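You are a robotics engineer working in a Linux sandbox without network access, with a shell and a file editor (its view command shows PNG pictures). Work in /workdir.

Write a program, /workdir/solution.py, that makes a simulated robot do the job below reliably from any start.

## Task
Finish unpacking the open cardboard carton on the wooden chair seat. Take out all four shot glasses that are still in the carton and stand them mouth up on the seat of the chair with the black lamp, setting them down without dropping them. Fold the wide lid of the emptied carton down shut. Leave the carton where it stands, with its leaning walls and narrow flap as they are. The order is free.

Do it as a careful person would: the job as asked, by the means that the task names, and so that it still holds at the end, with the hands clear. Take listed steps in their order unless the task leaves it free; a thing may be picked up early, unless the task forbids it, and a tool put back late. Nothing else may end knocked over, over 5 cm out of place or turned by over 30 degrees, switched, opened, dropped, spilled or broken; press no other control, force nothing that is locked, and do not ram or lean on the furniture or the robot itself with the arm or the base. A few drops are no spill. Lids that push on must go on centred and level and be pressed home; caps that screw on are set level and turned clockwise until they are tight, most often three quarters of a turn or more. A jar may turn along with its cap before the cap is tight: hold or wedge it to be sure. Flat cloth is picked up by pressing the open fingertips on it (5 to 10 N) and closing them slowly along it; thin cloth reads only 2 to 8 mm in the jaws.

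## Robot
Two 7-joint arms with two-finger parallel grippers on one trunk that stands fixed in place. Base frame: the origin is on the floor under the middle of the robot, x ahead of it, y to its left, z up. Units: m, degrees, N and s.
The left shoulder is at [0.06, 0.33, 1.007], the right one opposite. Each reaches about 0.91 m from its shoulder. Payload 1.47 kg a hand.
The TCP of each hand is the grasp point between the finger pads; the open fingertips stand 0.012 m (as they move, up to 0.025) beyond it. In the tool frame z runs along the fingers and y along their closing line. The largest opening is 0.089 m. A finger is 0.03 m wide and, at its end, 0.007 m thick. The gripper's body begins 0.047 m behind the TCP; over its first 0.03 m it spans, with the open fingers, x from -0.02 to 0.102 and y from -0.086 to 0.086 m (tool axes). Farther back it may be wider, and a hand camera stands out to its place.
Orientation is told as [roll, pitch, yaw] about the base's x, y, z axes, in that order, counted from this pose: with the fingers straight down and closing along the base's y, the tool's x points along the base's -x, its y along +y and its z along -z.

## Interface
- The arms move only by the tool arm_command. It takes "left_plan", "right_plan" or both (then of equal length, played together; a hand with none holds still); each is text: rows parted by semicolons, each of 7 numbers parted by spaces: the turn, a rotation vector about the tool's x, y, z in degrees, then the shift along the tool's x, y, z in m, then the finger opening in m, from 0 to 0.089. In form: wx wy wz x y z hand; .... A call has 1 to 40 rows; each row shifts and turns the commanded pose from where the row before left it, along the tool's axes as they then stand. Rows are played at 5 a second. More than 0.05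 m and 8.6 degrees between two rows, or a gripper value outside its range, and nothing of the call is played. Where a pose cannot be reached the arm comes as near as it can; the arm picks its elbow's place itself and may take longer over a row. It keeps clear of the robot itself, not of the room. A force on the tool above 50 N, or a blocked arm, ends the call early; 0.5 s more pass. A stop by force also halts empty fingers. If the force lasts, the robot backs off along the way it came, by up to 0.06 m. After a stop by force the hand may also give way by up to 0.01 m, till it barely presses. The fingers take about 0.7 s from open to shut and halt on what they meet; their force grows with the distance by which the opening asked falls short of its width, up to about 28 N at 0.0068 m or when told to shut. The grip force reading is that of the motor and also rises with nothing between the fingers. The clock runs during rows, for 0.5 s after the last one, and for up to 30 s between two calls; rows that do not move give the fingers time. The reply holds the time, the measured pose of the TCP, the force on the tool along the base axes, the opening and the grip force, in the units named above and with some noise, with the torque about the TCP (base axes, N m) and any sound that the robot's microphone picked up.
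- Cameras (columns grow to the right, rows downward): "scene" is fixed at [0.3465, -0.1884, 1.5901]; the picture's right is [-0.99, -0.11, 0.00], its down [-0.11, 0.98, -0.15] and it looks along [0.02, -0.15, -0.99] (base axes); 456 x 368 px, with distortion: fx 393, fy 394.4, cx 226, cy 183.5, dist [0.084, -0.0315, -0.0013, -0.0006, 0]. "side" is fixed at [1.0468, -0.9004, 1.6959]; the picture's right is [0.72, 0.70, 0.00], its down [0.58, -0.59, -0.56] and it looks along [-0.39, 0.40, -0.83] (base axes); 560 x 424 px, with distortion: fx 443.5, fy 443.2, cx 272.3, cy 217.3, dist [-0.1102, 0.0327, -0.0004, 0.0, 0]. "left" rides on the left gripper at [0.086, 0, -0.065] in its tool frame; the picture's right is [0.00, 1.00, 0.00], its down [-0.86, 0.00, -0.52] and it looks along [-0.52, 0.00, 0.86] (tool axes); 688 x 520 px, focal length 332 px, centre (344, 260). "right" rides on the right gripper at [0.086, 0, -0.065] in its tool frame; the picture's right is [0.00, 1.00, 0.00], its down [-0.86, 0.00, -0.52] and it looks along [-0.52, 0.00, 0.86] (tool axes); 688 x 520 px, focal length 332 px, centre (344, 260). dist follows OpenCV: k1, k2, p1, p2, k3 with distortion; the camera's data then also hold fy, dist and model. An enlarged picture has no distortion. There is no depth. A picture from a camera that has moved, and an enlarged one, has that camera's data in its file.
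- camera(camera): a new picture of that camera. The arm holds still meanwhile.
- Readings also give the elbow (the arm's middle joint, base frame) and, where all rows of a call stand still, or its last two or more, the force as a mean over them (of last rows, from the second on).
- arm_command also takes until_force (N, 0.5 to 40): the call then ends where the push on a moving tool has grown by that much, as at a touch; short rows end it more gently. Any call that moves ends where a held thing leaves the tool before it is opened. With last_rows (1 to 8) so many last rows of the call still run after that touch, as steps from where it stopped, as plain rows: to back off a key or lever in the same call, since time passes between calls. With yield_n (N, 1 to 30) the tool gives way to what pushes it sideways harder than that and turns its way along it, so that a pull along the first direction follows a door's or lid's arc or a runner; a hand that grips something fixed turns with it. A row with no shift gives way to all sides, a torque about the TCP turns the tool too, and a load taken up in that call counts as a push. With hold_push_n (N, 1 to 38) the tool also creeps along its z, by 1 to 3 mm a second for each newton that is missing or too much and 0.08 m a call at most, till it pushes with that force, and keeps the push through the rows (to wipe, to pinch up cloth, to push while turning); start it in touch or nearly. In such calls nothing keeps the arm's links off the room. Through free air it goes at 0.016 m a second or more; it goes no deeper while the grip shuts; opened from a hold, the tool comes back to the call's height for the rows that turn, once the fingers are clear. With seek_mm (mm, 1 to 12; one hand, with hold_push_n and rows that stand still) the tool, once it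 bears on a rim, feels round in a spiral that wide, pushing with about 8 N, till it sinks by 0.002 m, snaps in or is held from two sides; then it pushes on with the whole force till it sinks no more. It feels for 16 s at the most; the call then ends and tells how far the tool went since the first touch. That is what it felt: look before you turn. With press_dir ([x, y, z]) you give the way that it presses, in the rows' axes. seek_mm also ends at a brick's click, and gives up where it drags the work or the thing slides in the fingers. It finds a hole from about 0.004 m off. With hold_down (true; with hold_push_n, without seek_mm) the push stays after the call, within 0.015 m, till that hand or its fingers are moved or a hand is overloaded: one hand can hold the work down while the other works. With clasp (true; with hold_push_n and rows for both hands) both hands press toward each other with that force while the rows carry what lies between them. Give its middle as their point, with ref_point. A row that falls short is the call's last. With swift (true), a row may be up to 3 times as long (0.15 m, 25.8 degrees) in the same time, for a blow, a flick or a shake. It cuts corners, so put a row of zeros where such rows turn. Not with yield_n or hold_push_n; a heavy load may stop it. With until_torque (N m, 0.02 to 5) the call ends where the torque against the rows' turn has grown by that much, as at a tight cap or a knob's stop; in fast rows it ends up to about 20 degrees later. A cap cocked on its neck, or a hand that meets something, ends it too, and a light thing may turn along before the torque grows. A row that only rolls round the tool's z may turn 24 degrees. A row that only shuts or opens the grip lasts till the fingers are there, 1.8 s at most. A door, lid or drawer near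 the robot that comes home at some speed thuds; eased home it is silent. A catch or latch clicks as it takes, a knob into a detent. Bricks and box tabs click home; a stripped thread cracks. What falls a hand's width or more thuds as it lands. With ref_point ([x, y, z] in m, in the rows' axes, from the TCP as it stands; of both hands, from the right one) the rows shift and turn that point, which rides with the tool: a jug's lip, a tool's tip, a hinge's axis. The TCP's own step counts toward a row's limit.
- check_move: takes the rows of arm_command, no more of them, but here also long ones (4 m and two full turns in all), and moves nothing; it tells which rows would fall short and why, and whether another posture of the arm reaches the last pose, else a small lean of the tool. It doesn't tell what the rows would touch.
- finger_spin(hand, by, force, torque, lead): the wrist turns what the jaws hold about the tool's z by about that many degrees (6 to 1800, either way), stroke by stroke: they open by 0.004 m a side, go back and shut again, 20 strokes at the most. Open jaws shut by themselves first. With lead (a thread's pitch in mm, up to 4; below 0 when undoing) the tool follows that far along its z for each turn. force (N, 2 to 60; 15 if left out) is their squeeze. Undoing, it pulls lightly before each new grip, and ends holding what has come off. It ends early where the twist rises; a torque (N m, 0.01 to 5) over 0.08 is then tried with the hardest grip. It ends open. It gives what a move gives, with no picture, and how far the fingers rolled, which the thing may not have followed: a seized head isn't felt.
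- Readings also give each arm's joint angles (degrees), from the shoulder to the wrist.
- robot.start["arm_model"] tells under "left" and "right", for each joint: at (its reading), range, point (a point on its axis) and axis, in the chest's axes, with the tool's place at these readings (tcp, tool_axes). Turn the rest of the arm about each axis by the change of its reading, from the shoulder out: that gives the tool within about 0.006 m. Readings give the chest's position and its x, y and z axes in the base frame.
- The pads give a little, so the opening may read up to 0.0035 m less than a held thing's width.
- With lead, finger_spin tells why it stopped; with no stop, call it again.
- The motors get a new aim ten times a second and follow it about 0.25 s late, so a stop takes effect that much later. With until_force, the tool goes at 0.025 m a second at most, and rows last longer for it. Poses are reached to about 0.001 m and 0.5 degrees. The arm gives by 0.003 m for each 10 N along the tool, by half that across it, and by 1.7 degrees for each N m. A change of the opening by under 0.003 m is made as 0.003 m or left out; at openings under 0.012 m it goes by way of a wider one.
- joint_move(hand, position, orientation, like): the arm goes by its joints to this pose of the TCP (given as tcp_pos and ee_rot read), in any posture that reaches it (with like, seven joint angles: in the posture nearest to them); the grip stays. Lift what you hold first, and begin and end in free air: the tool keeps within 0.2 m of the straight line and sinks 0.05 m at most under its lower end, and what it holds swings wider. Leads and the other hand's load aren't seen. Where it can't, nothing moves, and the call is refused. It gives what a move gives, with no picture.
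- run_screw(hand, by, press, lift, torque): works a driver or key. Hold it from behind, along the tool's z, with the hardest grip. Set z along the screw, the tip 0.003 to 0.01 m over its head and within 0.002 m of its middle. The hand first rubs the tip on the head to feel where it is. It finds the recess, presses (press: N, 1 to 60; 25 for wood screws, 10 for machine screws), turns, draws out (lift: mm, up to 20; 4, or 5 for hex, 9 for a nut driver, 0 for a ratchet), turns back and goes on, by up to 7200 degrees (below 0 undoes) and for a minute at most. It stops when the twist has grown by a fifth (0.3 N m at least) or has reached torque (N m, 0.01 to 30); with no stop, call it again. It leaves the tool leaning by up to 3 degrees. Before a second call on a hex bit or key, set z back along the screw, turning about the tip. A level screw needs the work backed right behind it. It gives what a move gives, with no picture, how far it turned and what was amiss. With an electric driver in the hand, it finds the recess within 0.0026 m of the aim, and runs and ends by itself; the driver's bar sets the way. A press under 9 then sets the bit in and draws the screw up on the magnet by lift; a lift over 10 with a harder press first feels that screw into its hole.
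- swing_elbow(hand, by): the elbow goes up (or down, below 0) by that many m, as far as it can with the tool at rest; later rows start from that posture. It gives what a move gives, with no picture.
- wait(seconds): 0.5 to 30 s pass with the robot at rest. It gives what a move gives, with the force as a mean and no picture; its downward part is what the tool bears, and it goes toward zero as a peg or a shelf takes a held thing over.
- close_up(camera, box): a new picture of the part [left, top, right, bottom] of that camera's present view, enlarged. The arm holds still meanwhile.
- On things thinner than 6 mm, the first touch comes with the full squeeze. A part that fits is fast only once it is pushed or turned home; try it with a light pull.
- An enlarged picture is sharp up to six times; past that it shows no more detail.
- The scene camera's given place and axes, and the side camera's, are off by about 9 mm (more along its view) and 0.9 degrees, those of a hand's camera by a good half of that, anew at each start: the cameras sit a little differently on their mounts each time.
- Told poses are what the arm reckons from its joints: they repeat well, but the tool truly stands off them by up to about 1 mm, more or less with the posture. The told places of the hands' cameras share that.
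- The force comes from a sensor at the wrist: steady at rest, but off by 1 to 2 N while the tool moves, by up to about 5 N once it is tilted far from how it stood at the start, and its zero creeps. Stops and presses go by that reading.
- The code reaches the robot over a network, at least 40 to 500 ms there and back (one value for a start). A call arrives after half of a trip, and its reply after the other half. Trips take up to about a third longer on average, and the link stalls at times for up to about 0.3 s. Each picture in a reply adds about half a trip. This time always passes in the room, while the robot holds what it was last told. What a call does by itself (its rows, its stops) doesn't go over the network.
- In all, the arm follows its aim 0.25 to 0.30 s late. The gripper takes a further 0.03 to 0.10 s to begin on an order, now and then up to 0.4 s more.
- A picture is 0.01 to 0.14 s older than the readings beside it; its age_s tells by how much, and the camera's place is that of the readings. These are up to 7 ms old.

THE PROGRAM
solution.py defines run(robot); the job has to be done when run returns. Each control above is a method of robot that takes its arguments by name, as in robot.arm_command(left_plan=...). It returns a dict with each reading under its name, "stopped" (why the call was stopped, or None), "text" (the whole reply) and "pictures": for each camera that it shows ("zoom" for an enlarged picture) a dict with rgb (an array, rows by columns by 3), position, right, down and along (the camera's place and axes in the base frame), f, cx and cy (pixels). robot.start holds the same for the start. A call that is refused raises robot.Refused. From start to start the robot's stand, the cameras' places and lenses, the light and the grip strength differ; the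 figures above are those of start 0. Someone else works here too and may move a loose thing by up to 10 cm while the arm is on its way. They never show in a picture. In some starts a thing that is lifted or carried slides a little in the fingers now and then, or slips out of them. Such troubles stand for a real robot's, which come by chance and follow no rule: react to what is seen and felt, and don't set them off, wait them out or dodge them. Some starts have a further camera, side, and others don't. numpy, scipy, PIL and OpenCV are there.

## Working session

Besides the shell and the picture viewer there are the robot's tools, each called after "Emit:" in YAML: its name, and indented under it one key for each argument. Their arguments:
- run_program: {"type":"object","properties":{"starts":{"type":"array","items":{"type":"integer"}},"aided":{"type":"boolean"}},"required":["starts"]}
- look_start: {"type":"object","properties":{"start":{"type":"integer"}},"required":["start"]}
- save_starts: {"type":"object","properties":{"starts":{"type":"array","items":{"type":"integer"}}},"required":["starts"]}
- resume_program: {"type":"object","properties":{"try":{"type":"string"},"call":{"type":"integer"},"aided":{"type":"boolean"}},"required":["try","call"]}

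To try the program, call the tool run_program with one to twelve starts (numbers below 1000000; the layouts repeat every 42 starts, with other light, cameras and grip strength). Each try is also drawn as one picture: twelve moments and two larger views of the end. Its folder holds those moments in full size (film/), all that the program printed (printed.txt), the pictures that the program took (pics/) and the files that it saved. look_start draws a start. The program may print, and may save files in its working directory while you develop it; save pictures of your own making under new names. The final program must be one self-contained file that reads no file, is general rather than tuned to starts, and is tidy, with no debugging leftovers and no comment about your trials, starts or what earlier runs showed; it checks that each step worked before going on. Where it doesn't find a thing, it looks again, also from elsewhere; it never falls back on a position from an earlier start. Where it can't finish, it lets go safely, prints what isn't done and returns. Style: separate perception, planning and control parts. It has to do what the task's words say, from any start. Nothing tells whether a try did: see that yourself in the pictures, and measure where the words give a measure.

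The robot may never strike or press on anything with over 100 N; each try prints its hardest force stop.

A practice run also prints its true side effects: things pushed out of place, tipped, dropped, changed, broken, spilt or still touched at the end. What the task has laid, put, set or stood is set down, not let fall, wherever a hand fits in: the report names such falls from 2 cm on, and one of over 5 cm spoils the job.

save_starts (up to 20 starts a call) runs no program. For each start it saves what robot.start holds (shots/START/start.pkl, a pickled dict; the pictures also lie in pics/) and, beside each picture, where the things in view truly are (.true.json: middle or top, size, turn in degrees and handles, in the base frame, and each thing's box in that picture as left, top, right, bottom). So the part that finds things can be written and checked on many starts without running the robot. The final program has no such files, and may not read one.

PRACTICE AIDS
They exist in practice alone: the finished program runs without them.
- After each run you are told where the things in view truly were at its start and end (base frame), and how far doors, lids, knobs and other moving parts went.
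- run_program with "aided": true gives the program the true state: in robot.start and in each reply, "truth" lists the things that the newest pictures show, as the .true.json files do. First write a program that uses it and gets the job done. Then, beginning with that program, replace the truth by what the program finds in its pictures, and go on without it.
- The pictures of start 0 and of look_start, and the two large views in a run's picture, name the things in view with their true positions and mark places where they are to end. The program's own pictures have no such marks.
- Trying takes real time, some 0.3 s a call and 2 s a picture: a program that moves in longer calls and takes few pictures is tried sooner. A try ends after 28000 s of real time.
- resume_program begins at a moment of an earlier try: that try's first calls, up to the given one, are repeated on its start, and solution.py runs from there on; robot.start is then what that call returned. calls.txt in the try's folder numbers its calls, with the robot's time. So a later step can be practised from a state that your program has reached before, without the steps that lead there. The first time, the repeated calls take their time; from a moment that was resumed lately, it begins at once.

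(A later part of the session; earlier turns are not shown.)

```bash
cd /workdir && grep -B2 -h "thud" runs/014_*/log.txt | cut -c1-170 | head -16; echo; sed 's/ \[\]$//' runs/014_start16/log.txt | cut -c1-200 | grep -B7 -A4 "== withdraw" | sed -n 26,40p; echo; grep -A22 -m1 "== pick" runs/014_start27/log.txt | cut -c1-200|sed 's/ \[\]$//'; sed -n 30,36p runs/014_start15/calls.txt | cut -c1-200; python - <<'E'
import pickle
st=pickle.load(open('runs/014_start15/start.pkl','rb'));m=st['arm_model']['right'];print({k:m[k] for k in ('range','at')})
E
```

```text
  #113 arm_c r 194.8 [0.4329, 0.0472, 0.571] [0.0, -0.1, -45.5] F [0.3, 0.2, 0.2] w 0.0 22.9 []
== withdraw []
  #114 arm_c r 195.8 [0.4328, 0.0472, 0.571] [0.0, -0.1, -45.5] F [0.3, 0.1, 0.5] w 0.026 0.1 ['heard: thud']
--
  #113 arm_c r 203.3 [0.4667, 0.0106, 0.5728] [0.0, -0.2, -45.8] F [0.2, 0.3, 0.1] w 0.0 22.6 []
== withdraw []
  #114 arm_c r 204.4 [0.4667, 0.0106, 0.5729] [0.0, -0.2, -45.8] F [0.2, 0.3, 0.3] w 0.026 0.0 ['heard: thud']
--
  #113 arm_c r 205.4 [0.4331, 0.0466, 0.5716] [-0.1, 0.2, -45.9] F [0.0, 0.1, -0.3] w 0.0 19.3 []
== withdraw []
  #114 arm_c r 206.5 [0.4329, 0.0465, 0.5714] [-0.1, 0.2, -45.9] F [0.0, 0.1, -0.3] w 0.0259 0.0 ['heard: thud']
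--
  #119 arm_c r 200.1 [0.4673, 0.0094, 0.5719] [-0.2, 0.1, -46.1] F [0.3, -0.1, -0.2] w 0.0 22.8 []
== withdraw []
  #120 arm_c r 201.1 [0.4673, 0.0094, 0.5719] [-0.2, 0.1, -46.1] F [0.2, -0.1, 0.0] w 0.026 0.1 ['heard: thud']
--

--
     find_carton F([0.4684 0.0113 0.5157],44.0)
     find_rims [[0.4507 0.0306 0.5157], [0.3771 0.0305 0.5157]]
== unpack_glass [[0.4507 0.0306 0.5157]]
     choose_spot [ 0.6155 -0.1663  0.4497]
== pick [[0.4507 0.0306 0.5157]]
== look_closely [[0.4507 0.0306 0.5157]]
  #63 arm_c r 108.1 [0.4334, 0.0078, 0.5959] [-0.2, 0.1, -46.2] F [0.9, -1.3, -0.4] w 0.0888 0.0
== withdraw
  #64 arm_c r 109.7 [0.4296, 0.0102, 0.6856] [0.0, 0.0, -45.8] F [0.1, -0.7, -0.1] w 0.0888 0.0
== take_stock
== count_standing [[-0.110, 0.290, 0]]
  #65 arm_c r 111.4 [0.585, -0.1482, 0.7404] [-0.1, 0.2, -46.1] F [0.1, 0.2, -0.1] w 0.0888 0.0
--
  #80 arm_c r 131.7 [0.4335, 0.0119, 0.5111] [-0.2, -0.2, -46.1] F [0.3, -0.2, -0.3] w 0.0596 0.0

== pick [[ 0.5229 -0.0426  0.5159]]
== look_closely [[ 0.5229 -0.0426  0.5159]]
  #19 arm_c r 39.5 [0.5029, -0.0606, 0.5954] [-0.2, 0.1, -46.0] F [0.4, 0.4, -0.6] w 0.0888 0.1
  #20 camera right
      dividers [0.806, F([0.4688 0.0121 0.5159],44.0)]
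     find_rims [[ 0.5226 -0.0433  0.5159]]
== slide_glass [[ 0.5226 -0.0433  0.5159], -0.027]
  #21 arm_c r 41.7 [0.5102, -0.0556, 0.5522] [0.0, -0.4, -46.0] F [0.1, -0.3, 0.0] w 0.026 0.0
  #22 arm_c r 43.8 [0.5096, -0.0556, 0.5174] [-0.1, -0.4, -46.0] F [-0.1, -0.1, -0.3] w 0.026 0.0
  #23 arm_c r 45.0 [0.5096, -0.0556, 0.5176] [0.0, -0.4, -46.0] F [-0.2, 0.0, -0.4] w 0.0149 0.0
  #24 arm_c r 47.0 [0.4965, -0.0685, 0.5181] [-0.1, -0.4, -46.0] F [0.0, 0.2, 0.1] w 0.0149 0.1 ['stopped in row 7 (right hand): the force on the tool changed by as much as was asked; the commanded po
  #25 arm_c r 48.1 [0.5001, -0.0657, 0.5182] [-0.1, -0.4, -46.0] F [-0.3, -0.4, -0.4] w 0.026 0.1
  #26 arm_c r 49.5 [0.5001, -0.0664, 0.5527] [-0.1, -0.4, -46.0] F [-0.2, -0.3, -0.1] w 0.026 0.0
== look_closely [[ 0.5031 -0.0622  0.5159]]
  #27 arm_c r 50.7 [0.5035, -0.0625, 0.596] [0.1, 0.4, -46.1] F [0.1, -0.5, -0.3] w 0.0888 0.0
  #28 camera right
      dividers [0.838, F([0.4686 0.0122 0.5159],44.0)]
     find_rims [[ 0.5088 -0.0561  0.5159]]
== slide_glass [[ 0.5088 -0.0561  0.5159], -0.009]
  #29 arm_c r 52.4 [0.4971, -0.0672, 0.5528] [0.0, -0.1, -46.1] F [0.1, 0.1, -0.1] w 0.0256 0.0
  #30 arm_c r 54.5 [0.4965, -0.0684, 0.5178] [0.0, -0.1, -46.1] F [0.1, -0.1, -0.1] w 0.0256 0.1
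  #31 arm_c r 55.6 [0.4964, -0.0682, 0.5177] [0.0, -0.1, -46.1] F [0.1, -0.1, -0.3] w 0.0144 0.1
  #32 arm_c r 57.1 [0.4877, -0.0767, 0.5183] [0.0, -0.1, -46.1] F [0.1, -0.3, -0.2] w 0.0144 0.4
30 56.0 s arm_command
31 57.5 s arm_command
32 59.4 s arm_command
33 63.8 s arm_command
34 68.0 s arm_command
35 76.8 s arm_command
36 77.8 s arm_command
{'range': [[-175.0, 175.0], [-116.0, 118.0], [-175.0, 175.0], [-3.0, 181.0], [-175.0, 175.0], [-95.0, 178.0], [-175.0, 175.0]], 'at': [1.41, 2.98, -25.21, 150.82, 2.87, 26.52, 153.71]}
```

```bash
cd /workdir && wc -l sol.py && cat sol.py
```

```text
770 sol.py
"""Unpack four shot glasses onto the chair with the lamp and fold the carton's lid shut.

Lengths are in metres and angles in degrees. The carton's frame has its origin in the middle of
the carton at the height of the glasses' rims; u runs along the channels toward the lid, v across.
"""
import cv2
import numpy as np
from scipy.optimize import least_squares
from scipy.spatial.transform import Rotation

# The robot.
UP = np.array([0.0, 0.0, 1.0])
FINGERS_DOWN = np.diag([-1.0, 1.0, -1.0])
SHOULDERS = {"left": np.array([0.06, 0.33]), "right": np.array([0.06, -0.33])}
REACH = 0.657                                   # level reach of a hand that points down at a seat
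WIDE_OPEN = 0.089
HAND_CAMERA = np.array([0.086, 0.0, -0.065])
FINGERTIPS = np.array([[-0.0502, 0.023, 0.1039], [0.0502, 0.023, 0.1039]])  # open, in camera axes

# The things.
USUAL_SEAT_HEIGHT = 0.45                        # only starts the search; the height is measured
GLASS_COUNT, GLASS_WIDTH, RIM_RADIUS = 4, 0.045, 0.0222
CARTON_HEIGHT, HALF_WIDTH = 0.066, 0.103
FRONT, CROSS, BACK = -0.078, 0.0265, 0.0795     # the dividers that run across the carton
MIDDLE = -0.027                                 # where both fingers fit beside a glass
LAMP_RADIUS = 0.088
HINGE, LID_LENGTH = (0.098, 0.002), 0.125
LID_SHUT, LID_PLAY = 14.0, 4.0                  # the shut lid slopes, as its wall leans


class Trouble(Exception):
    """A step did not work."""


class Frame:
    """A level frame with the axes u, v and z."""

    def __init__(self, origin, yaw=0.0):
        self.origin, self.yaw = np.array(origin, float), float(yaw)
        self.axes = Rotation.from_euler("z", yaw, degrees=True).as_matrix()
        self.u, self.v = self.axes[:, 0], self.axes[:, 1]

    def point(self, u, v, z=0.0):
        return self.origin + np.stack(np.broadcast_arrays(u, v, z), -1) @ self.axes.T

    def local(self, points):
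        return (points - self.origin) @ self.axes

    def at(self, u, v, z=0.0):
        return Frame(self.point(u, v, z), self.yaw)

    def near(self, other, slack):
        """Whether the frames agree this well over the size of a hand."""
        return apart(self.origin, other.origin) < slack and 0.1 * np.linalg.norm(self.u - other.u) < slack


def apart(a, b):
    """The level distance between points."""
    return np.linalg.norm(a[..., :2] - b[..., :2], axis=-1)


# ------------------------------------------------------------------------------------------------
# Perception
# ------------------------------------------------------------------------------------------------

class View:
    """A picture with its camera; mount is the camera's shift and turn from where it is told."""

    def __init__(self, picture, mount=np.zeros(6), on_hand=True):
        self.picture, self.on_hand = picture, on_hand
        told = np.column_stack([picture[name] for name in ("right", "down", "along")])
        self.position = np.array(picture["position"]) + told @ mount[:3]
        self.axes = told @ Rotation.from_rotvec(mount[3:]).as_matrix()

    def project(self, points):
        picture = self.picture
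        x, y, depth = np.moveaxis((points - self.position) @ self.axes, -1, 0)
        x, y = x / np.maximum(depth, 1e-3), y / np.maximum(depth, 1e-3)
        r = np.minimum(x * x + y * y, 1.5)
        k1, k2, p1, p2, k3 = picture.get("dist", np.zeros(5))
        gain = 1 + r * (k1 + r * (k2 + r * k3))
        x, y = (x * gain + 2 * p1 * x * y + p2 * (r + 2 * x * x),
                y * gain + 2 * p2 * x * y + p1 * (r + 2 * y * y))
        return (picture["f"] * x + picture["cx"] - 0.5,
                picture.get("fy", picture["f"]) * y + picture["cy"] - 0.5)

    def fingertips(self):
        """The points where the camera's told place puts the open fingertips."""
        told = View(self.picture)
        return told.position + FINGERTIPS @ told.axes.T

    def sample(self, points):
        """The colours at an array of points, and which of them the camera sees."""
        x, y = (np.clip(c, -9, 9999).astype(np.float32) for c in self.project(points))
        rgb = self.picture["rgb"].astype(np.float32)
        seen = (x >= 0) & (y >= 0) & (x <= rgb.shape[1] - 1) & (y <= rgb.shape[0] - 1)
        if self.on_hand:
            columns, rows = self.project(self.fingertips())
            below, outward = y - rows.mean(), np.abs(x - columns.mean()) - np.ptp(columns) / 2
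            seen &= (below < -8) | (outward < -45) | (outward > 25 + 0.9 * below)
        colours = cv2.remap(rgb, x, y, cv2.INTER_CUBIC, borderMode=cv2.BORDER_REPLICATE)
        return np.maximum(colours, 0), seen


class TopView:
    """A view redrawn on the level plane of a frame, in square cells along its u and v."""

    def __init__(self, view, frame, half, cell):
        self.frame, self.cell = frame, cell
        self.middle = np.round(np.broadcast_to(half, 2) / cell).astype(int)
        self.u, self.v = np.meshgrid(*(np.arange(-n, n + 1) * cell for n in self.middle), indexing="ij")
        self.points = frame.point(self.u, self.v)
        self.rgb, self.seen = view.sample(self.points)

    def within(self, half):
        half_u, half_v = np.broadcast_to(half, 2)
        return (np.abs(self.u) <= half_u) & (np.abs(self.v) <= half_v)

    def blur(self, image, sigma):
        return cv2.GaussianBlur(image.astype(np.float32), (0, 0), sigma / self.cell)

    def valleys(self, image, sigma, faint):
        """The second derivatives of an image, scaled so that any clear dark line counts as 1."""
        smooth = self.blur(image, sigma)
        uu, uv, vv = (cv2.Sobel(smooth, cv2.CV_32F, dv, du, scale=(sigma / self.cell) ** 2 / 4)
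                      for du, dv in ((2, 0), (1, 1), (0, 2)))
        size = np.sqrt(uu ** 2 + 2 * uv ** 2 + vv ** 2 + faint ** 2)
        return [part / size * self.seen for part in (uu, uv, vv)]

    def gather(self, image, pattern, weights=1.0):
        """The mean of an image over a pattern of points, with the pattern laid on every cell."""
        reach = int(np.abs(pattern).max() / self.cell) + 2
        place = pattern / self.cell + reach
        corner = np.floor(place).astype(int)
        kernel = np.zeros((2 * reach + 1,) * 2, np.float32)
        for step in ((0, 0), (0, 1), (1, 0), (1, 1)):
            share = np.prod(1 - np.abs(place - corner - step), axis=1)
            np.add.at(kernel, tuple((corner + step).T), share * weights / len(pattern))
        return cv2.filter2D(image.astype(np.float32), -1, kernel, borderType=cv2.BORDER_CONSTANT)

    def trace(self, valleys, pattern, normals):
        """How well lines follow a pattern of points with these normals, for every cell."""
        nu, nv = normals.T
        return sum(self.gather(part, pattern, weights)
                   for part, weights in zip(valleys, (nu * nu, 2 * nu * nv, nv * nv)))

    def peak(self, score, allowed):
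        """The best allowed score and its point, finer than a cell."""
        i, j = np.unravel_index(np.argmax(np.where(allowed, score, -np.inf)), score.shape)
        near = np.pad(score, 1, "edge")[i:i + 3, j:j + 3]
        shift = [np.clip(0.5 * (a - c) / min(a - 2 * b + c, -1e-9), -0.5, 0.5)
                 for a, b, c in (near[:, 1], near[1])]
        return float(score[i, j]), self.frame.point(*((np.array([i, j]) + shift - self.middle) * self.cell))


def brightness(rgb):
    return np.log(rgb.mean(-1) + 10)


def wood(rgb):
    return np.clip(((rgb[..., 0] - rgb[..., 1]) / (rgb.sum(-1) + 40) - 0.07) / 0.06, 0, 1)


def cardboard(rgb):
    warmth = (rgb[..., 0] - rgb[..., 2]) / (rgb.sum(-1) + 20)
    return (1 - wood(rgb)) * np.clip((warmth + 0.02) / 0.05, 0, 1)


def patch(u0, u1, v0, v1):
    return np.mgrid[u0:u1:0.005, v0:v1:0.005].reshape(2, -1).T


def circle(count):
    turn = np.linspace(0, 2 * np.pi, count, endpoint=False)
    return np.column_stack([np.cos(turn), np.sin(turn)])


def turned(pattern, turn):
    return pattern @ Frame(np.zeros(3), turn).axes[:2, :2].T


def divider_pattern():
    """Points on the upper edges of the carton's dividers, and their normals."""
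    along = [(u, v, 0, 1) for v in np.linspace(-HALF_WIDTH, HALF_WIDTH, 5) for u in np.arange(FRONT, BACK, 0.001)]
    across = [(u, v, 1, 0) for u, step in ((FRONT, 0.002), (CROSS, 0.0005), (BACK, 0.002))
              for v in np.arange(-HALF_WIDTH, HALF_WIDTH, step)]
    return np.hsplit(np.array(along + across), 2)


def spot_carton(view, around, half):
    """Search for the carton at any turn, by its dividers and its colour on the wood."""
    top = TopView(view, around, np.add(half, 0.2), 0.003)
    colours = top.blur(top.rgb, 0.003)
    card, seat = cardboard(colours) * top.seen, wood(colours) * top.seen
    ridges = [part * (1 - seat) for part in top.valleys(-brightness(top.rgb), 0.003, 0.03)]
    lines, normals = divider_pattern()
    body = patch(-0.16, 0.08, -0.095, 0.1)
    surround = np.vstack([patch(-0.04, 0.2, -0.15, -0.12), patch(-0.04, 0.2, 0.125, 0.155),
                          patch(0.15, 0.2, -0.12, 0.125)])
    found = []
    for turn in range(-180, 180, 4):
        score = (top.trace(ridges, turned(lines, turn), turned(normals, turn))
                 + 0.5 * top.gather(card, turned(body, turn)) + 0.5 * top.gather(seat, turned(surround, turn)))
        found.append((*top.peak(score, top.within(half)), turn))
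    score, centre, turn = max(found, key=lambda fit: fit[0])
    return score, Frame(centre, around.yaw + turn)


def fit_dividers(view, guess, slack, turns, cell):
    """The best fit of the dividers near a guess: the share that matches, and the carton's frame."""
    top = TopView(view, guess, 0.135 + slack, cell)
    seat = wood(top.blur(top.rgb, 0.002)) * top.seen
    ridges = [part * (1 - 0.5 * seat) for part in top.valleys(-brightness(top.rgb), max(0.0018, 1.3 * cell), 0.03)]
    lines, normals = divider_pattern()
    inside = patch(FRONT + 0.005, BACK, 0.006 - HALF_WIDTH, HALF_WIDTH - 0.003)
    fits = []
    for turn in turns:
        score = top.trace(ridges, turned(lines, turn), turned(normals, turn)) - top.gather(seat, turned(inside, turn))
        fits.append((*top.peak(score, top.within(slack)), turn))
    score, centre, turn = max(fits, key=lambda fit: fit[0])
    carton = Frame(centre, guess.yaw + turn)
    in_sight = view.sample(carton.point(*lines.T)[None])[1].mean()
    return score / max(in_sight, 0.3), carton


def refine_carton(view, guess):
    return fit_dividers(view, guess, 0.007, np.arange(-2, 2.1, 0.5), 0.001)


def find_carton(view, guess, rises=(0.0,)):
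    """The carton in a hand's picture, also if it is no longer where it was. None if unseen."""
    fits = [fit_dividers(view, guess.at(0, 0, rise), 0.13, np.arange(-36, 37, 1.5), 0.002) for rise in rises]
    score, carton = refine_carton(view, max(fits, key=lambda fit: fit[0])[1])
    return carton if score > (0.45 if carton.near(guess, 0.02) else 0.6) else None


def find_rims(view, around, half):
    """The middles of the rims of upright glasses on the plane of a frame, clearest first."""
    top = TopView(view, around, np.add(half, RIM_RADIUS + 0.005), 0.0005)
    tint = np.log(top.rgb[..., 0] + 10) - 0.8 * np.log(top.rgb[..., 2] + 10)
    valleys, ring = top.valleys(tint, 0.0008, 0.008), circle(240)
    score = np.max([top.trace(valleys, ring * RIM_RADIUS * size, ring) for size in np.linspace(0.955, 1.045, 7)], 0)
    rims, allowed = [], top.within(half)
    while allowed.any():
        clearness, rim = top.peak(score, allowed)
        if clearness < 0.56:
            break
        rims.append(rim)
        allowed &= apart(top.points, rim) > 0.04
    return rims


def find_fingertips(views):
    """The pixels of both open fingertips, which stay dark while the background changes. None if unseen."""
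    level = np.log(np.max([view.picture["rgb"].max(-1) for view in views], 0).astype(np.float32) + 5)
    tips, zoom = [], 4
    for guess in np.transpose(views[0].project(views[0].fingertips())):
        left, top = np.round(guess).astype(int) - (75, 50)
        window = cv2.resize(level[top:top + 110, left:left + 150], None, fx=zoom, fy=zoom)
        smooth = cv2.blur(window, (3 * zoom, 3 * zoom))
        inside, outside = ([np.roll(smooth, (-zoom * y, -zoom * x), (0, 1)) for x, y in offsets] for offsets in (
            ((-6, 0), (0, 0), (6, 0), (-9, 10), (9, 10)), ((-18, -3), (-6, -6), (0, -6), (6, -6), (18, -3))))
        finger, background = np.max(inside, 0), np.min(outside, 0)
        contrast = (background - finger)[8 * zoom:-12 * zoom, 20 * zoom:-20 * zoom]
        row, column = np.add(np.unravel_index(np.argmax(contrast), contrast.shape), (8 * zoom, 20 * zoom))
        dark = window < (finger + background)[row, column] / 2
        row -= np.argmin(dark[row::-1, column]) - 1
        line = dark[row + 2 * zoom]
        first, last = column - np.argmin(line[column::-1]), column + np.argmin(line[column:])
        if contrast.max() < 0.25 or not 16 * zoom < last - first < 30 * zoom:
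            return None
        tips.append((left + (first + last + 1) / 2 / zoom - 0.5, top + row / zoom - 0.5))
    return np.array(tips)


def calibrate(views, carton, tips):
    """Fit the hand camera's mount and the rims' height to the glasses and the fingertips.

    Gives both, or None where the views do not agree.
    """
    glasses, sightings = [], []
    for view in views:
        for rim in find_rims(view, carton, (0.09, 0.1)):
            if all(apart(rim, glass) > 0.015 for glass in glasses):
                glasses.append(rim)
            index = np.argmin([apart(rim, glass) for glass in glasses])
            sightings.append((view.picture, index, np.array(view.project(rim))))
    if len(sightings) - len(glasses) < 2 * (len(views) - 1):
        return None

    def misfit(values):
        mount, height, places = values[:6], values[6], values[7:].reshape(-1, 2)
        errors = [np.array(View(picture, mount).project(np.append(places[index], height))) - pixel
                  for picture, index, pixel in sightings]
        if tips is not None:
            errors += list(2 * (np.transpose(View(views[0].picture, mount).project(views[0].fingertips())) - tips))
        return np.concatenate(errors + [mount[:3] / (0.003, 0.003, 0.006), mount[3:] / 0.007])

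    start = np.concatenate([np.zeros(6), carton.origin[2:], np.array(glasses)[:, :2].ravel()])
    fit = least_squares(misfit, start, x_scale=0.001, loss="soft_l1")
    return (fit.x[:6], fit.x[6]) if np.abs(fit.fun[:-6]).max() < 3.5 else None


def find_lamp(views, carton):
    """The lamp's foot: a grey disc with a round edge against the wood. None if unseen."""
    ring = circle(180)
    disc = np.vstack([circle(40) * LAMP_RADIUS * share for share in (0.3, 0.5, 0.7)])
    total = 0
    for view in views:
        top = TopView(view, carton.at(0.1, 0, 0.015 - CARTON_HEIGHT), (0.45, 0.75), 0.005)
        slope = np.gradient(top.blur(wood(top.rgb), 0.008), top.cell)
        edge = sum(top.gather(part / (np.hypot(*slope) + 8) * top.seen, ring * LAMP_RADIUS, outward)
< truncated lines 315-464 >
...lf):
        return self.opening == 0 and abs(self.width - GLASS_WIDTH) < 0.008

    def rows(self, points, axes, step):
        """Rows that lead through the points, turning to the axes on the way to the first."""
        here, now, rows = self.aim, self.aim_axes, []
        for point in points:
            turn = Rotation.from_matrix(now.T @ axes).as_rotvec(degrees=True)
            count = int(np.ceil(max(np.linalg.norm(point - here) / step, np.linalg.norm(turn) / 8) - 1e-6))
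            for _ in range(count):
                rows.append([*turn / count, *now.T @ (point - here) / count, self.opening])
                now = now @ Rotation.from_rotvec(turn / count, degrees=True).as_matrix()
            here = point
        return rows or [[0, 0, 0, 0, 0, 0, self.opening]]

    def attempt(self, *points, axes=None, opening=None, step=0.04, **options):
        """Go through the points. Tells whether the hand got to the last one without a stop."""
        axes = self.aim_axes if axes is None else axes
        self.opening = self.opening if opening is None else opening
        goal = points[-1] if points else self.aim
        rows = self.rows(points, axes, step)
        for first in range(0, len(rows), 40):
            plan = ";".join(" ".join(f"{value:.5f}" for value in row) for row in rows[first:first + 40])
            self.read(self.robot.arm_command(**{self.hand + "_plan": plan}, **options))
            if self.stopped:
                break
        miss, twist = self.position - goal, Rotation.from_matrix(axes.T @ self.axes).as_rotvec()
        arrived = not self.stopped and np.linalg.norm(miss) < 0.004 and np.linalg.norm(twist) < 0.035
        # Rows count from the commanded pose, which isn't told: follow it by the readings.
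        share = 0.3 if arrived else 1.0
        self.aim, self.aim_axes = goal + share * miss, axes @ Rotation.from_rotvec(share * twist).as_matrix()
        return arrived

    def move(self, *points, **options):
        if not self.attempt(*points, **options):
            raise Trouble(f"the {self.hand} hand did not get where it should ({self.stopped or 'out of reach'})")

    def jump(self, point, axes):
        """Go to a pose in free air, in a posture that leaves the joints room."""
        angles = Rotation.from_matrix(axes @ FINGERS_DOWN).as_euler("xyz", degrees=True)
        heading = np.degrees(np.arctan2(*(point[:2] - SHOULDERS[self.hand])[::-1]))
        sign = 1 if self.hand == "right" else -1
        posture = [sign * heading, 10, 0, 140, 0, 35, sign * (heading - angles[2]) % 360 - 180]
        try:
            self.read(self.robot.joint_move(hand=self.hand, position=point.tolist(), orientation=angles.tolist(),
                                            like=[float(angle) for angle in posture]))
            self.aim, self.aim_axes = self.position, self.axes
        except self.robot.Refused:
            self.attempt(point, axes=axes)

    def park(self):
        """Draw the hand back, high and to its own side, out of the way of arm and cameras."""
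        rest = np.array([0.28, np.sign(SHOULDERS[self.hand][1]) * 0.4, 0.95])
        self.attempt(np.append(self.aim[:2], max(self.aim[2], 0.9)), rest, opening=WIDE_OPEN)


class Job:
    """The steps of the job, each with its check."""

    def __init__(self, robot):
        self.robot = robot
        self.arms = {hand: Arm(robot, hand) for hand in SHOULDERS}
        self.arm = self.carton = self.lamp = self.side = self.seat = None
        self.mount = np.zeros(6)
        self.packed, self.standing, self.bad_spots = [], [], []
        self.lid_shut = False

    # Looking

    def photograph(self, camera):
        picture = self.robot.camera(camera=camera)["pictures"][camera]
        working = self.arm is not None and camera == self.arm.hand
        return View(picture, self.mount if working else np.zeros(6), on_hand=camera in self.arms)

    def look(self, point, axes):
        self.arm.move(point, axes=axes, opening=WIDE_OPEN)
        return self.photograph(self.arm.hand)

    def look_from(self, place):
        return self.look(*viewpoint(self.carton, self.side, place))

    def room_views(self):
        """Sets of views of the room: those at hand, then with the arms drawn back, then from the hands."""
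        pictures = self.robot.start["pictures"]
        yield {name: View(picture, on_hand=name in self.arms) for name, picture in pictures.items()}
        for arm in self.arms.values():
            arm.park()
        views = {name: self.photograph(name) for name in pictures}
        yield views
        for hand, arm in self.arms.items():
            for offset in (0.3, 0.0):
                arm.attempt(np.array([0.4, np.sign(SHOULDERS[hand][1]) * offset, 1.0]))
                views[hand, offset] = self.photograph(hand)
            arm.park()
        yield views

    def survey(self):
        """Find carton and lamp, bring the nearer hand over the carton and calibrate its camera."""
        room = Frame([0.5, 0.0, USUAL_SEAT_HEIGHT + CARTON_HEIGHT])
        for stage, views in enumerate(self.room_views()):
            searched = views.values() if stage else [views["scene"]]
            for score, carton in sorted((spot_carton(view, room, (0.35, 0.65)) for view in searched),
                                        key=lambda fit: -fit[0])[:3]:
                lamp = find_lamp(views.values(), carton) if score > 1.15 else None
                if lamp is not None and self.take_stand(carton, lamp):
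                    return
        raise Trouble("the carton and the lamp were not found")

    def take_stand(self, carton, lamp):
        """Tells whether the hand's camera confirms the carton and the lamp's seat."""
        self.carton, self.lamp, self.mount = carton, lamp, np.zeros(6)
        self.side = np.sign(carton.local(lamp)[1])
        work = carton.point(0, 0.15 * self.side)
        self.arm, idle = sorted(self.arms.values(), key=lambda arm: apart(work, SHOULDERS[arm.hand]))
        idle.park()
        self.arm.jump(*viewpoint(carton, self.side, HIGH_VIEW))
        for _ in range(3):
            carton = find_carton(self.look_from(HIGH_VIEW), self.carton, np.arange(-0.024, 0.025, 0.006))
            if carton is None:
                return False
            self.carton = carton
            places = (HIGH_VIEW, NEAR_SIDE_VIEW, OVER_VIEW, FAR_SIDE_VIEW, SEAT_VIEW)
            views = [self.look_from(place) for place in places]
            fit = calibrate(views[:4], carton, find_fingertips(views))
            if fit is not None:
                self.mount, carton.origin[2] = fit
                self.seat = map_seat([View(view.picture, self.mount) for view in views[::4]], carton, lamp)
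                return self.seat is not None
        return False

    def locate_carton(self, place):
        """Find the carton anew from this place, or else from higher up. Gives the view."""
        for place in (place, HIGH_VIEW, place):
            view = self.look_from(place)
            carton = find_carton(view, self.carton)
            if carton is not None:
                before, self.carton = self.carton, carton
                if carton.near(before, 0.02):
                    return view
        raise Trouble("the carton is not in sight")

    def count_standing(self, place=SEAT_VIEW):
        """Note the glasses that stand mouth up on the lamp's seat, and where the lamp is now."""
        view = self.look_from(place)
        lamp = find_lamp([view], self.carton)
        if lamp is not None and 0.04 < apart(lamp, self.lamp) < 0.15:
            self.lamp = lamp
        points, margin = self.seat
        self.standing = [rim for rim in find_rims(view, self.carton.at(0.05, 0.3 * self.side, -0.002), (0.17, 0.19))
                         if margin[np.argmin(apart(points, rim))] > 0.025]

    def count_packed(self, place):
        """Note the glasses in the carton, those nearest to the lamp's seat first."""
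        view = self.locate_carton(place)
        rims = [rim for rim in find_rims(view, self.carton, (0.1, HALF_WIDTH)) if in_carton(self.carton, rim)]
        self.packed = sorted(rims, key=lambda rim: -self.side * self.carton.local(rim)[1])

    def take_stock(self):
        """Count all glasses, and look again from elsewhere if one is missing."""
        for seat_place, carton_place in ((SEAT_VIEW, OVER_VIEW), (STEEP_SEAT_VIEW, NEAR_SIDE_VIEW)):
            self.count_standing(seat_place)
            self.count_packed(carton_place)
            if len(self.standing) + len(self.packed) >= GLASS_COUNT:
                return

    def look_closely(self, glass):
        """Look at one glass from just over its channel. Gives the middle of its rim."""
        channel = self.carton.at(MIDDLE, self.carton.local(glass)[1])
        view = self.look(channel.point(0, 0, 0.08), hand_axes(self.carton, self.side))
        (score, carton), rims = refine_carton(view, self.carton), find_rims(view, channel, (0.04, 0.006))
        if not rims or score < 0.6 and apart(rims[0], glass) > 0.012:
            raise Trouble("the glass or the carton is no longer where it was")
        self.carton = carton if score >= 0.6 else self.carton
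        return rims[0]

    # Handling

    def slide_glass(self, glass, distance):
        """Hook one finger into a glass and draw it along its channel, away from the divider."""
        arm, way = self.arm, np.sign(distance) * self.carton.u
        hook = glass + 0.017 * way + 0.002 * UP
        arm.move(hook + 0.035 * UP, axes=hand_axes(self.carton, self.side), opening=0.026)
        arm.move(hook, step=0.01, until_force=3)
        arm.move(opening=0.015)
        arm.attempt(hook + (abs(distance) + 0.004) * way, step=0.004, until_force=3)
        arm.move(arm.aim - 0.004 * way, opening=0.026, step=0.002)
        arm.move(arm.aim + 0.035 * UP, step=0.015)

    def pick(self, glass):
        """Bring a glass to the middle of its channel and take it from outside."""
        for _ in range(3):
            glass = self.look_closely(glass)
            distance = MIDDLE - self.carton.local(glass)[0]
            if abs(distance) < 0.007:
                break
            self.slide_glass(glass, distance)
            glass = glass + distance * self.carton.u
        else:
            raise Trouble("the glass does not slide")
        grasp = glass + GRASP * UP
        self.arm.move(grasp + 0.035 * UP, axes=hand_axes(self.carton, self.side), opening=0.06)
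        self.arm.move(grasp, step=0.01, until_force=3)
        self.arm.move(opening=0.0)
        if not self.arm.holds_glass():
            raise Trouble("the jaws missed the glass")
        return grasp

    def set_down(self):
        """Lower the held glass till it stands, and let go."""
        floor = np.append(self.arm.aim[:2], self.carton.origin[2] + GRASP - 0.014)
        if self.arm.attempt(floor, step=0.002, until_force=2.5):
            raise Trouble("the glass touched nothing")
        self.arm.move(opening=0.065)

    def unpack_glass(self, glass):
        taken = self.standing + self.bad_spots
        spot = choose_spot(self.seat, self.carton, self.lamp, SHOULDERS[self.arm.hand], taken, len(self.packed))
        if spot is None:
            raise Trouble("no free spot on the seat is within reach")
        grasp = self.pick(glass)
        lifted, *path = carry_path(self.carton, grasp, spot, self.standing)
        try:
            self.arm.move(lifted, step=0.015)
            self.arm.move(*path, step=0.02)
            if not self.arm.holds_glass():
                raise Trouble("the glass slipped out of the jaws")
            self.set_down()
        except Trouble:
            if self.arm.holds_glass():
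                self.bad_spots.append(spot)
                self.arm.attempt(np.append(self.arm.aim[:2], lifted[2]), lifted, step=0.02)
                self.set_down()
            raise

    def withdraw(self):
        """Loosen the jaws and rise straight up, higher than the lid."""
        arm = self.arm
        if arm.opening < 0.026 or arm.holds_glass():
            arm.attempt(opening=0.06 if arm.width > 0.03 else 0.026)
        arm.attempt(np.append(arm.aim[:2], max(arm.aim[2], self.carton.origin[2] + 0.17)), step=0.02)

    def unpack(self):
        for _ in range(3 * GLASS_COUNT):
            self.take_stock()
            if not self.packed or len(self.standing) >= GLASS_COUNT:
                return
            try:
                self.unpack_glass(self.packed[0])
            except Trouble as trouble:
                print(f"Trying again: {trouble}.")
            self.withdraw()
        raise Trouble("a glass would not come out")

    def fold_lid(self, angle):
        """Push the lid shut along its arc with the shut fingertips, easing it home."""
        behind, axes = angle + 10, hand_axes(self.carton, self.side)
        over = np.append(lid_push(self.carton, behind)[:2], self.carton.origin[2] + 0.2)
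        carton = find_carton(self.look(over, axes), self.carton)
        if angle > 70 and (carton is None or not carton.near(self.carton, 0.008)):
            raise Trouble("the carton is no longer where it was")
        self.arm.move(opening=0.0)
        self.arm.move(lid_push(self.carton, behind), step=0.01)
        arc = [*np.arange(behind, LID_SHUT + 7, -3.0), *np.arange(LID_SHUT + 7.2, LID_SHUT + 1, -1.0)]
        self.arm.move(*(lid_push(self.carton, angle) for angle in arc), step=0.01)

    def lid_angle(self):
        """How far the lid stands open, also if the carton is no longer where it was."""
        for place in (HIGH_VIEW, OVER_VIEW, HIGH_VIEW):
            view = self.look_from(place)
            angle = find_lid(view, self.carton)
            if angle is None or angle > LID_SHUT + LID_PLAY:
                self.carton = find_carton(view, self.carton) or self.carton
                angle = find_lid(view, self.carton)
            if angle is not None:
                return angle
        raise Trouble("the lid is not in sight")

    def shut_lid(self):
        for _ in range(5):
            angle = self.lid_angle()
            self.lid_shut = angle <= LID_SHUT + LID_PLAY
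            if self.lid_shut:
                return
            try:
                self.fold_lid(angle)
            except Trouble as trouble:
                print(f"Trying again: {trouble}.")
            self.withdraw()

    def report(self):
        undone = []
        if len(self.standing) < GLASS_COUNT:
            undone.append(f"only {len(self.standing)} of {GLASS_COUNT} glasses stand on the lamp's chair")
        if not self.lid_shut:
            undone.append("the lid is not shut")
        print(f"Not done: {'; '.join(undone)}." if undone else "Done.")


def run(robot):
    job = Job(robot)
    try:
        job.survey()
        job.unpack()
        job.shut_lid()
    except (Trouble, robot.Refused) as trouble:
        print(f"Giving up: {trouble}.")
        if job.arm is not None:
            job.withdraw()
    job.report()
```

```bash
cd /workdir && cat devtail.py && ls && ls runs runs/014* | head -80
```

```text
# ---- dev tail ----
import time as _time, pickle as _pickle
_LOG = None
def _log(*a):
    print(*a, file=_LOG, flush=True)
def _fmt(x):
    if isinstance(x, Frame): return f"F({np.round(x.origin,4)},{x.yaw:.1f})"
    if isinstance(x, np.ndarray): return str(np.round(x,4)) if x.size < 13 else f"arr{x.shape}"
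    if isinstance(x, (list, tuple)): return "[" + ", ".join(_fmt(y) for y in x) + "]"
    if isinstance(x, float): return f"{x:.3f}"
    return str(x)[:40]
def _wrap(name):
    f = globals()[name]
    def g(*a, **k):
        r = f(*a, **k); _log("    ", name, _fmt(r)); return r
    globals()[name] = g
for _n in "spot_carton find_carton find_rims find_fingertips calibrate find_lamp find_lid choose_spot".split(): _wrap(_n)
_fd = fit_dividers
def fit_dividers(view, guess, slack, turns, cell):
    r = _fd(view, guess, slack, turns, cell)
    if cell < 0.0015: _log("      dividers", _fmt(r))
    return r
def _wrapm(name):
    f = getattr(Job, name)
    def g(self, *a, **k):
        _log("==", name, _fmt(list(a))); return f(self, *a, **k)
    setattr(Job, name, g)
for _n in [n for n in vars(Job) if callable(getattr(Job, n)) and n[0] != "_" and n not in ("photograph", "look", "look_from", "room_views")]: _wrapm(_n)
class _Robot:
    def __init__(s, r): s.r = r; s.start = r.start; s.Refused = r.Refused; s.n = 0
    def __getattr__(s, name):
        def call(**k):
            s.n += 1
            r = getattr(s.r, name)(**k)
            if name == "camera":
                _log(f"  #{s.n} camera", k["camera"]); _pickle.dump(dict(r["pictures"][k["camera"]], truth=r.get("truth")), open(f"c{s.n:03d}.pkl", "wb"))
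            else:
                h = k.get("hand") or ("left" if "left_plan" in k else "right")
                extra = [x[:120] for x in r["text"].split("\n") if not x.startswith(("left", "right", "chest", "t:"))]
                _log(f"  #{s.n}", name[:5], h[0], r.get("t"), r[h + "_tcp_pos"], r[h + "_ee_rot"], "F", r[h + "_ft_force"], "w", r[h + "_gripper_width"], r[h + "_grip_force"], extra)
            return r
        return call
_run = run
def run(robot):
    global _LOG
    _LOG = open("log.txt", "w"); np.set_printoptions(suppress=True, linewidth=200)
    _pickle.dump(robot.start, open("start.pkl", "wb"))
    _run(_Robot(robot))
aided1.py
collect_tail.py
common.py
d13.py
devtail.py
joint.pkl
kin.py
lib_explore.py
load.py
mont.py
mount13.pkl
mounts.pkl
obs.pkl
obs13.pkl
per.py
pics
runs
shots
sol.py
solution.py
start0
summ.py
t1.py
t10.py
t11.py
t12.py
t13.py
t14.py
t15.py
t16.py
t17.py
t18.py
t19.py
t2.py
t20.py
t21.py
t22.py
t23.py
t24.py
t25.py
t26.py
t27.py
t28.py
t3.py
t4.py
t5.py
t6.py
t7.py
t8.py
t9.py
view
vis.py
runs:
003_start0
004_start0
005_start0
006_start0
006_start1
007_start0
008_start0
008_start1
008_start2
008_start3
008_start4
008_start5
009_start1
010_start0
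010_start2
010_start3
010_start4
010_start5
010_start6
010_start7
010_start8
011_start10
012_start10
012_start11
012_start12
013_start11
013_start13
013_start14
013_start15
013_start16
013_start17
013_start18
013_start19
013_start20
013_start21
013_start22
013_start23
014_start11
014_start13
014_start14
014_start15
014_start16
014_start17
014_start18
014_start19
014_start20
014_start21
014_start27
014_start28

runs/014_start11:
c004.pkl
c006.pkl
c008.pkl
c010.pkl
c012.pkl
c014.pkl
c016.pkl
c018.pkl
c020.pkl
c028.pkl
c038.pkl
c040.pkl
c042.pkl
c050.pkl
c060.pkl
c062.pkl
c064.pkl
c072.pkl
c082.pkl
c084.pkl
c086.pkl
c094.pkl
c104.pkl
c106.pkl
c108.pkl
c110.pkl
c117.pkl
calls.txt
```

```bash
cd /workdir && sed -n 305,470p sol.py
```

```text
    """The lamp's foot: a grey disc with a round edge against the wood. None if unseen."""
    ring = circle(180)
    disc = np.vstack([circle(40) * LAMP_RADIUS * share for share in (0.3, 0.5, 0.7)])
    total = 0
    for view in views:
        top = TopView(view, carton.at(0.1, 0, 0.015 - CARTON_HEIGHT), (0.45, 0.75), 0.005)
        slope = np.gradient(top.blur(wood(top.rgb), 0.008), top.cell)
        edge = sum(top.gather(part / (np.hypot(*slope) + 8) * top.seen, ring * LAMP_RADIUS, outward)
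                   for part, outward in zip(slope, ring.T))
        grey = (1 - wood(top.rgb)) * (top.rgb.mean(-1) < 150) * top.seen
        total = total + np.maximum(edge * top.gather(grey, disc) / (top.gather(top.seen, disc) + 0.05), 0) ** 2
    score, lamp = top.peak(np.sqrt(total), apart(top.points, carton.origin) > 0.2)
    return lamp if score > 0.5 else None


def map_seat(views, carton, lamp):
    """The points of the seat that the lamp stands on, and how far each lies from its edges."""
    side = np.sign(carton.local(lamp)[1])
    frame = Frame(np.append(lamp[:2], carton.origin[2] - CARTON_HEIGHT), carton.yaw)
    tops = [TopView(view, frame, (0.5, 0.6), 0.002) for view in views]
    top = tops[0]
    seat = np.max([wood(each.blur(each.rgb, 0.002)) * each.seen for each in tops], 0) > 0.5

    # The gap to the next chair is a dark line from front to back, level with the lamp.
    line = np.column_stack([np.linspace(-0.05, 0.05, 100), np.zeros(100)])
    allowed = (np.abs(top.u) < 0.02) & (-side * top.v > 0.13)
    gaps = []
    for each in tops:
        valleys = [part * seat for part in each.valleys(np.log(each.rgb[..., 0] + 10), 0.004, 0.15)]
        gaps += [(*top.peak(top.trace(valleys, turned(line, turn), turned(np.array([[0, 1]]), turn)), allowed), turn)
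                 for turn in range(-30, 31, 2)]
    score, place, turn = max(gaps, key=lambda gap: gap[0])
    if score > 0.6:
        seat &= side * Frame(place, frame.yaw + turn).local(top.points)[..., 1] > 0.005

    _, labels = cv2.connectedComponents(seat.astype(np.uint8), connectivity=4)
    beside_lamp = labels[seat & (apart(top.points, lamp) < 0.16)]
    if not len(beside_lamp):
        return None
    seat = labels == np.bincount(beside_lamp).argmax()
    margin = cv2.distanceTransform(seat.astype(np.uint8), cv2.DIST_L2, cv2.DIST_MASK_PRECISE) * top.cell
    return top.points[seat], margin[seat]


def lid_point(carton, angle, radius, v=0.0):
    """A point in the plane of the lid, when the lid stands at this angle over the level."""
    angle = np.radians(angle)
    return carton.point(HINGE[0] - radius * np.cos(angle), v, HINGE[1] + radius * np.sin(angle))


def find_lid(view, carton):
    """The angle of the lid over the level, from its free edge and its sides. None if unseen."""
    angles = np.arange(LID_SHUT - 8, 125, 0.5)[:, None]
    across, outward = np.linspace(-0.1, 0.1, 40), np.linspace(0.04, LID_LENGTH - 0.005, 20)

    def contrast(outline):
        (inner, seen), (outer, _) = (view.sample(outline(grow)) for grow in (-0.003, 0.003))
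        step = np.abs(np.log(inner + 10) - np.log(outer + 10)).max(-1)
        return (np.tanh(step / 0.3) * (1 - wood(inner)) * seen).mean(1)

    sides = sum(contrast(lambda grow: lid_point(carton, angles, outward, side * (HALF_WIDTH - 0.001 + 2 * grow)))
                for side in (-1, 1)) / 2
    score = sides * contrast(lambda grow: lid_point(carton, angles, LID_LENGTH + grow, across))
    return float(angles[np.argmax(score), 0]) if score.max() > 0.45 else None


# ------------------------------------------------------------------------------------------------
# Planning
# ------------------------------------------------------------------------------------------------

GRASP, CARRY, SKIM = -0.004, 0.074, 0.011       # heights of the TCP over the rims
BESIDE_CARTON = HALF_WIDTH + 0.058

# Where the hand's camera looks from: back from the carton's middle, over the rims, tilted down.
HIGH_VIEW, OVER_VIEW = (0.13, 0.34, 0), (-0.03, 0.25, 30)
NEAR_SIDE_VIEW, FAR_SIDE_VIEW = (0.08, 0.25, 30), (-0.09, 0.25, 30)
SEAT_VIEW, STEEP_SEAT_VIEW = (-0.11, 0.29, 0), (-0.15, 0.24, 12)


def hand_axes(carton, side, tilt=0.0):
    """Fingers down, closing along the channels, with the camera facing the lamp's side."""
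    turn = Rotation.from_euler("z", carton.yaw + 90 * side, degrees=True).as_matrix()
    return turn @ FINGERS_DOWN @ Rotation.from_euler("y", tilt, degrees=True).as_matrix()


def viewpoint(carton, side, place):
    back, height, tilt = place
    axes = hand_axes(carton, side, tilt)
    return carton.point(MIDDLE, -side * back, height) - axes @ HAND_CAMERA, axes


def in_carton(carton, glass):
    u, v, _ = carton.local(glass)
    return FRONT - 0.02 < u < BACK and abs(v) < HALF_WIDTH


def in_the_way(carton, points, glass, slack=0.0):
    """Whether a glass stands where the hand would be, with another glass at these points."""
    offset = np.abs(carton.local(points) - carton.local(glass))
    return (offset[..., 0] < 0.085 - slack) & (offset[..., 1] < 0.06 - slack)


def choose_spot(seat, carton, lamp, shoulder, taken, count):
    """Lay out count free spots on the seat near the carton, and give the farthest one."""
    points, margin = seat
    u, v, _ = carton.local(points).T
    from_lamp = apart(points, lamp)
    free = ((margin > 0.066) & (apart(points, shoulder) < REACH) & (from_lamp > 0.16)
            & (np.abs(v) > np.where(u < 0, BESIDE_CARTON, BESIDE_CARTON + 0.055)))
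    for glass in taken:
        free &= ~in_the_way(carton, points, glass, slack=0.006)
    cost = np.abs(v) + 3 * np.abs(u - MIDDLE) + 10 * np.maximum(0.25 - from_lamp, 0)
    spot = None
    while count > 0 and free.any():
        spot = points[np.argmin(np.where(free, cost, np.inf))]
        free &= ~in_the_way(carton, points, spot)
        count -= 1
    return spot


def carry_path(carton, start, spot, standing):
    """Leave the carton sideways, clear of the lid, and skim over the seat where it is free."""
    (u0, v0, _), (u1, v1, _) = carton.local(start), carton.local(spot)
    lane, edge = min(u1, 0.0), np.sign(v1) * BESIDE_CARTON
    track = carton.point(*np.vstack([np.linspace((lane, edge), (lane, v1), 40),
                                     np.linspace((lane, v1), (u1, v1), 20)]).T)
    blocked = any(in_the_way(carton, track, glass, slack=0.008).any() for glass in standing)
    height = CARRY if blocked else SKIM
    return [carton.point(*place) for place in (
        (u0, v0, CARRY), (lane, edge, CARRY), (lane, edge, height), (lane, v1, height),
        (u1, v1, height), (u1, v1, SKIM))]


def lid_push(carton, angle):
    """Where the TCP stands when the shut fingertips just touch the lid's back at this angle."""
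    normal = np.sin(np.radians(angle)) * carton.u + np.cos(np.radians(angle)) * UP
    return lid_point(carton, angle, LID_LENGTH - 0.013) + 0.001 * normal + 0.007 * carton.u + 0.024 * UP


# ------------------------------------------------------------------------------------------------
# Control
# ------------------------------------------------------------------------------------------------

class Arm:
    """One arm, moved by poses in the base frame."""

    def __init__(self, robot, hand):
        self.robot, self.hand = robot, hand
        self.read(robot.start)
        self.aim, self.aim_axes, self.opening = self.position, self.axes, WIDE_OPEN

    def read(self, reply):
        self.position = np.array(reply[self.hand + "_tcp_pos"])
        self.axes = Rotation.from_euler("xyz", reply[self.hand + "_ee_rot"], degrees=True).as_matrix() @ FINGERS_DOWN
        self.width = reply[self.hand + "_gripper_width"]
        self.stopped = reply.get("stopped")

    def holds_glass(self):
        return self.opening == 0 and abs(self.width - GLASS_WIDTH) < 0.008

    def rows(self, points, axes, step):
        """Rows that lead through the points, turning to the axes on the way to the first."""
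        here, now, rows = self.aim, self.aim_axes, []
        for point in points:
            turn = Rotation.from_matrix(now.T @ axes).as_rotvec(degrees=True)
            count = int(np.ceil(max(np.linalg.norm(point - here) / step, np.linalg.norm(turn) / 8) - 1e-6))
```

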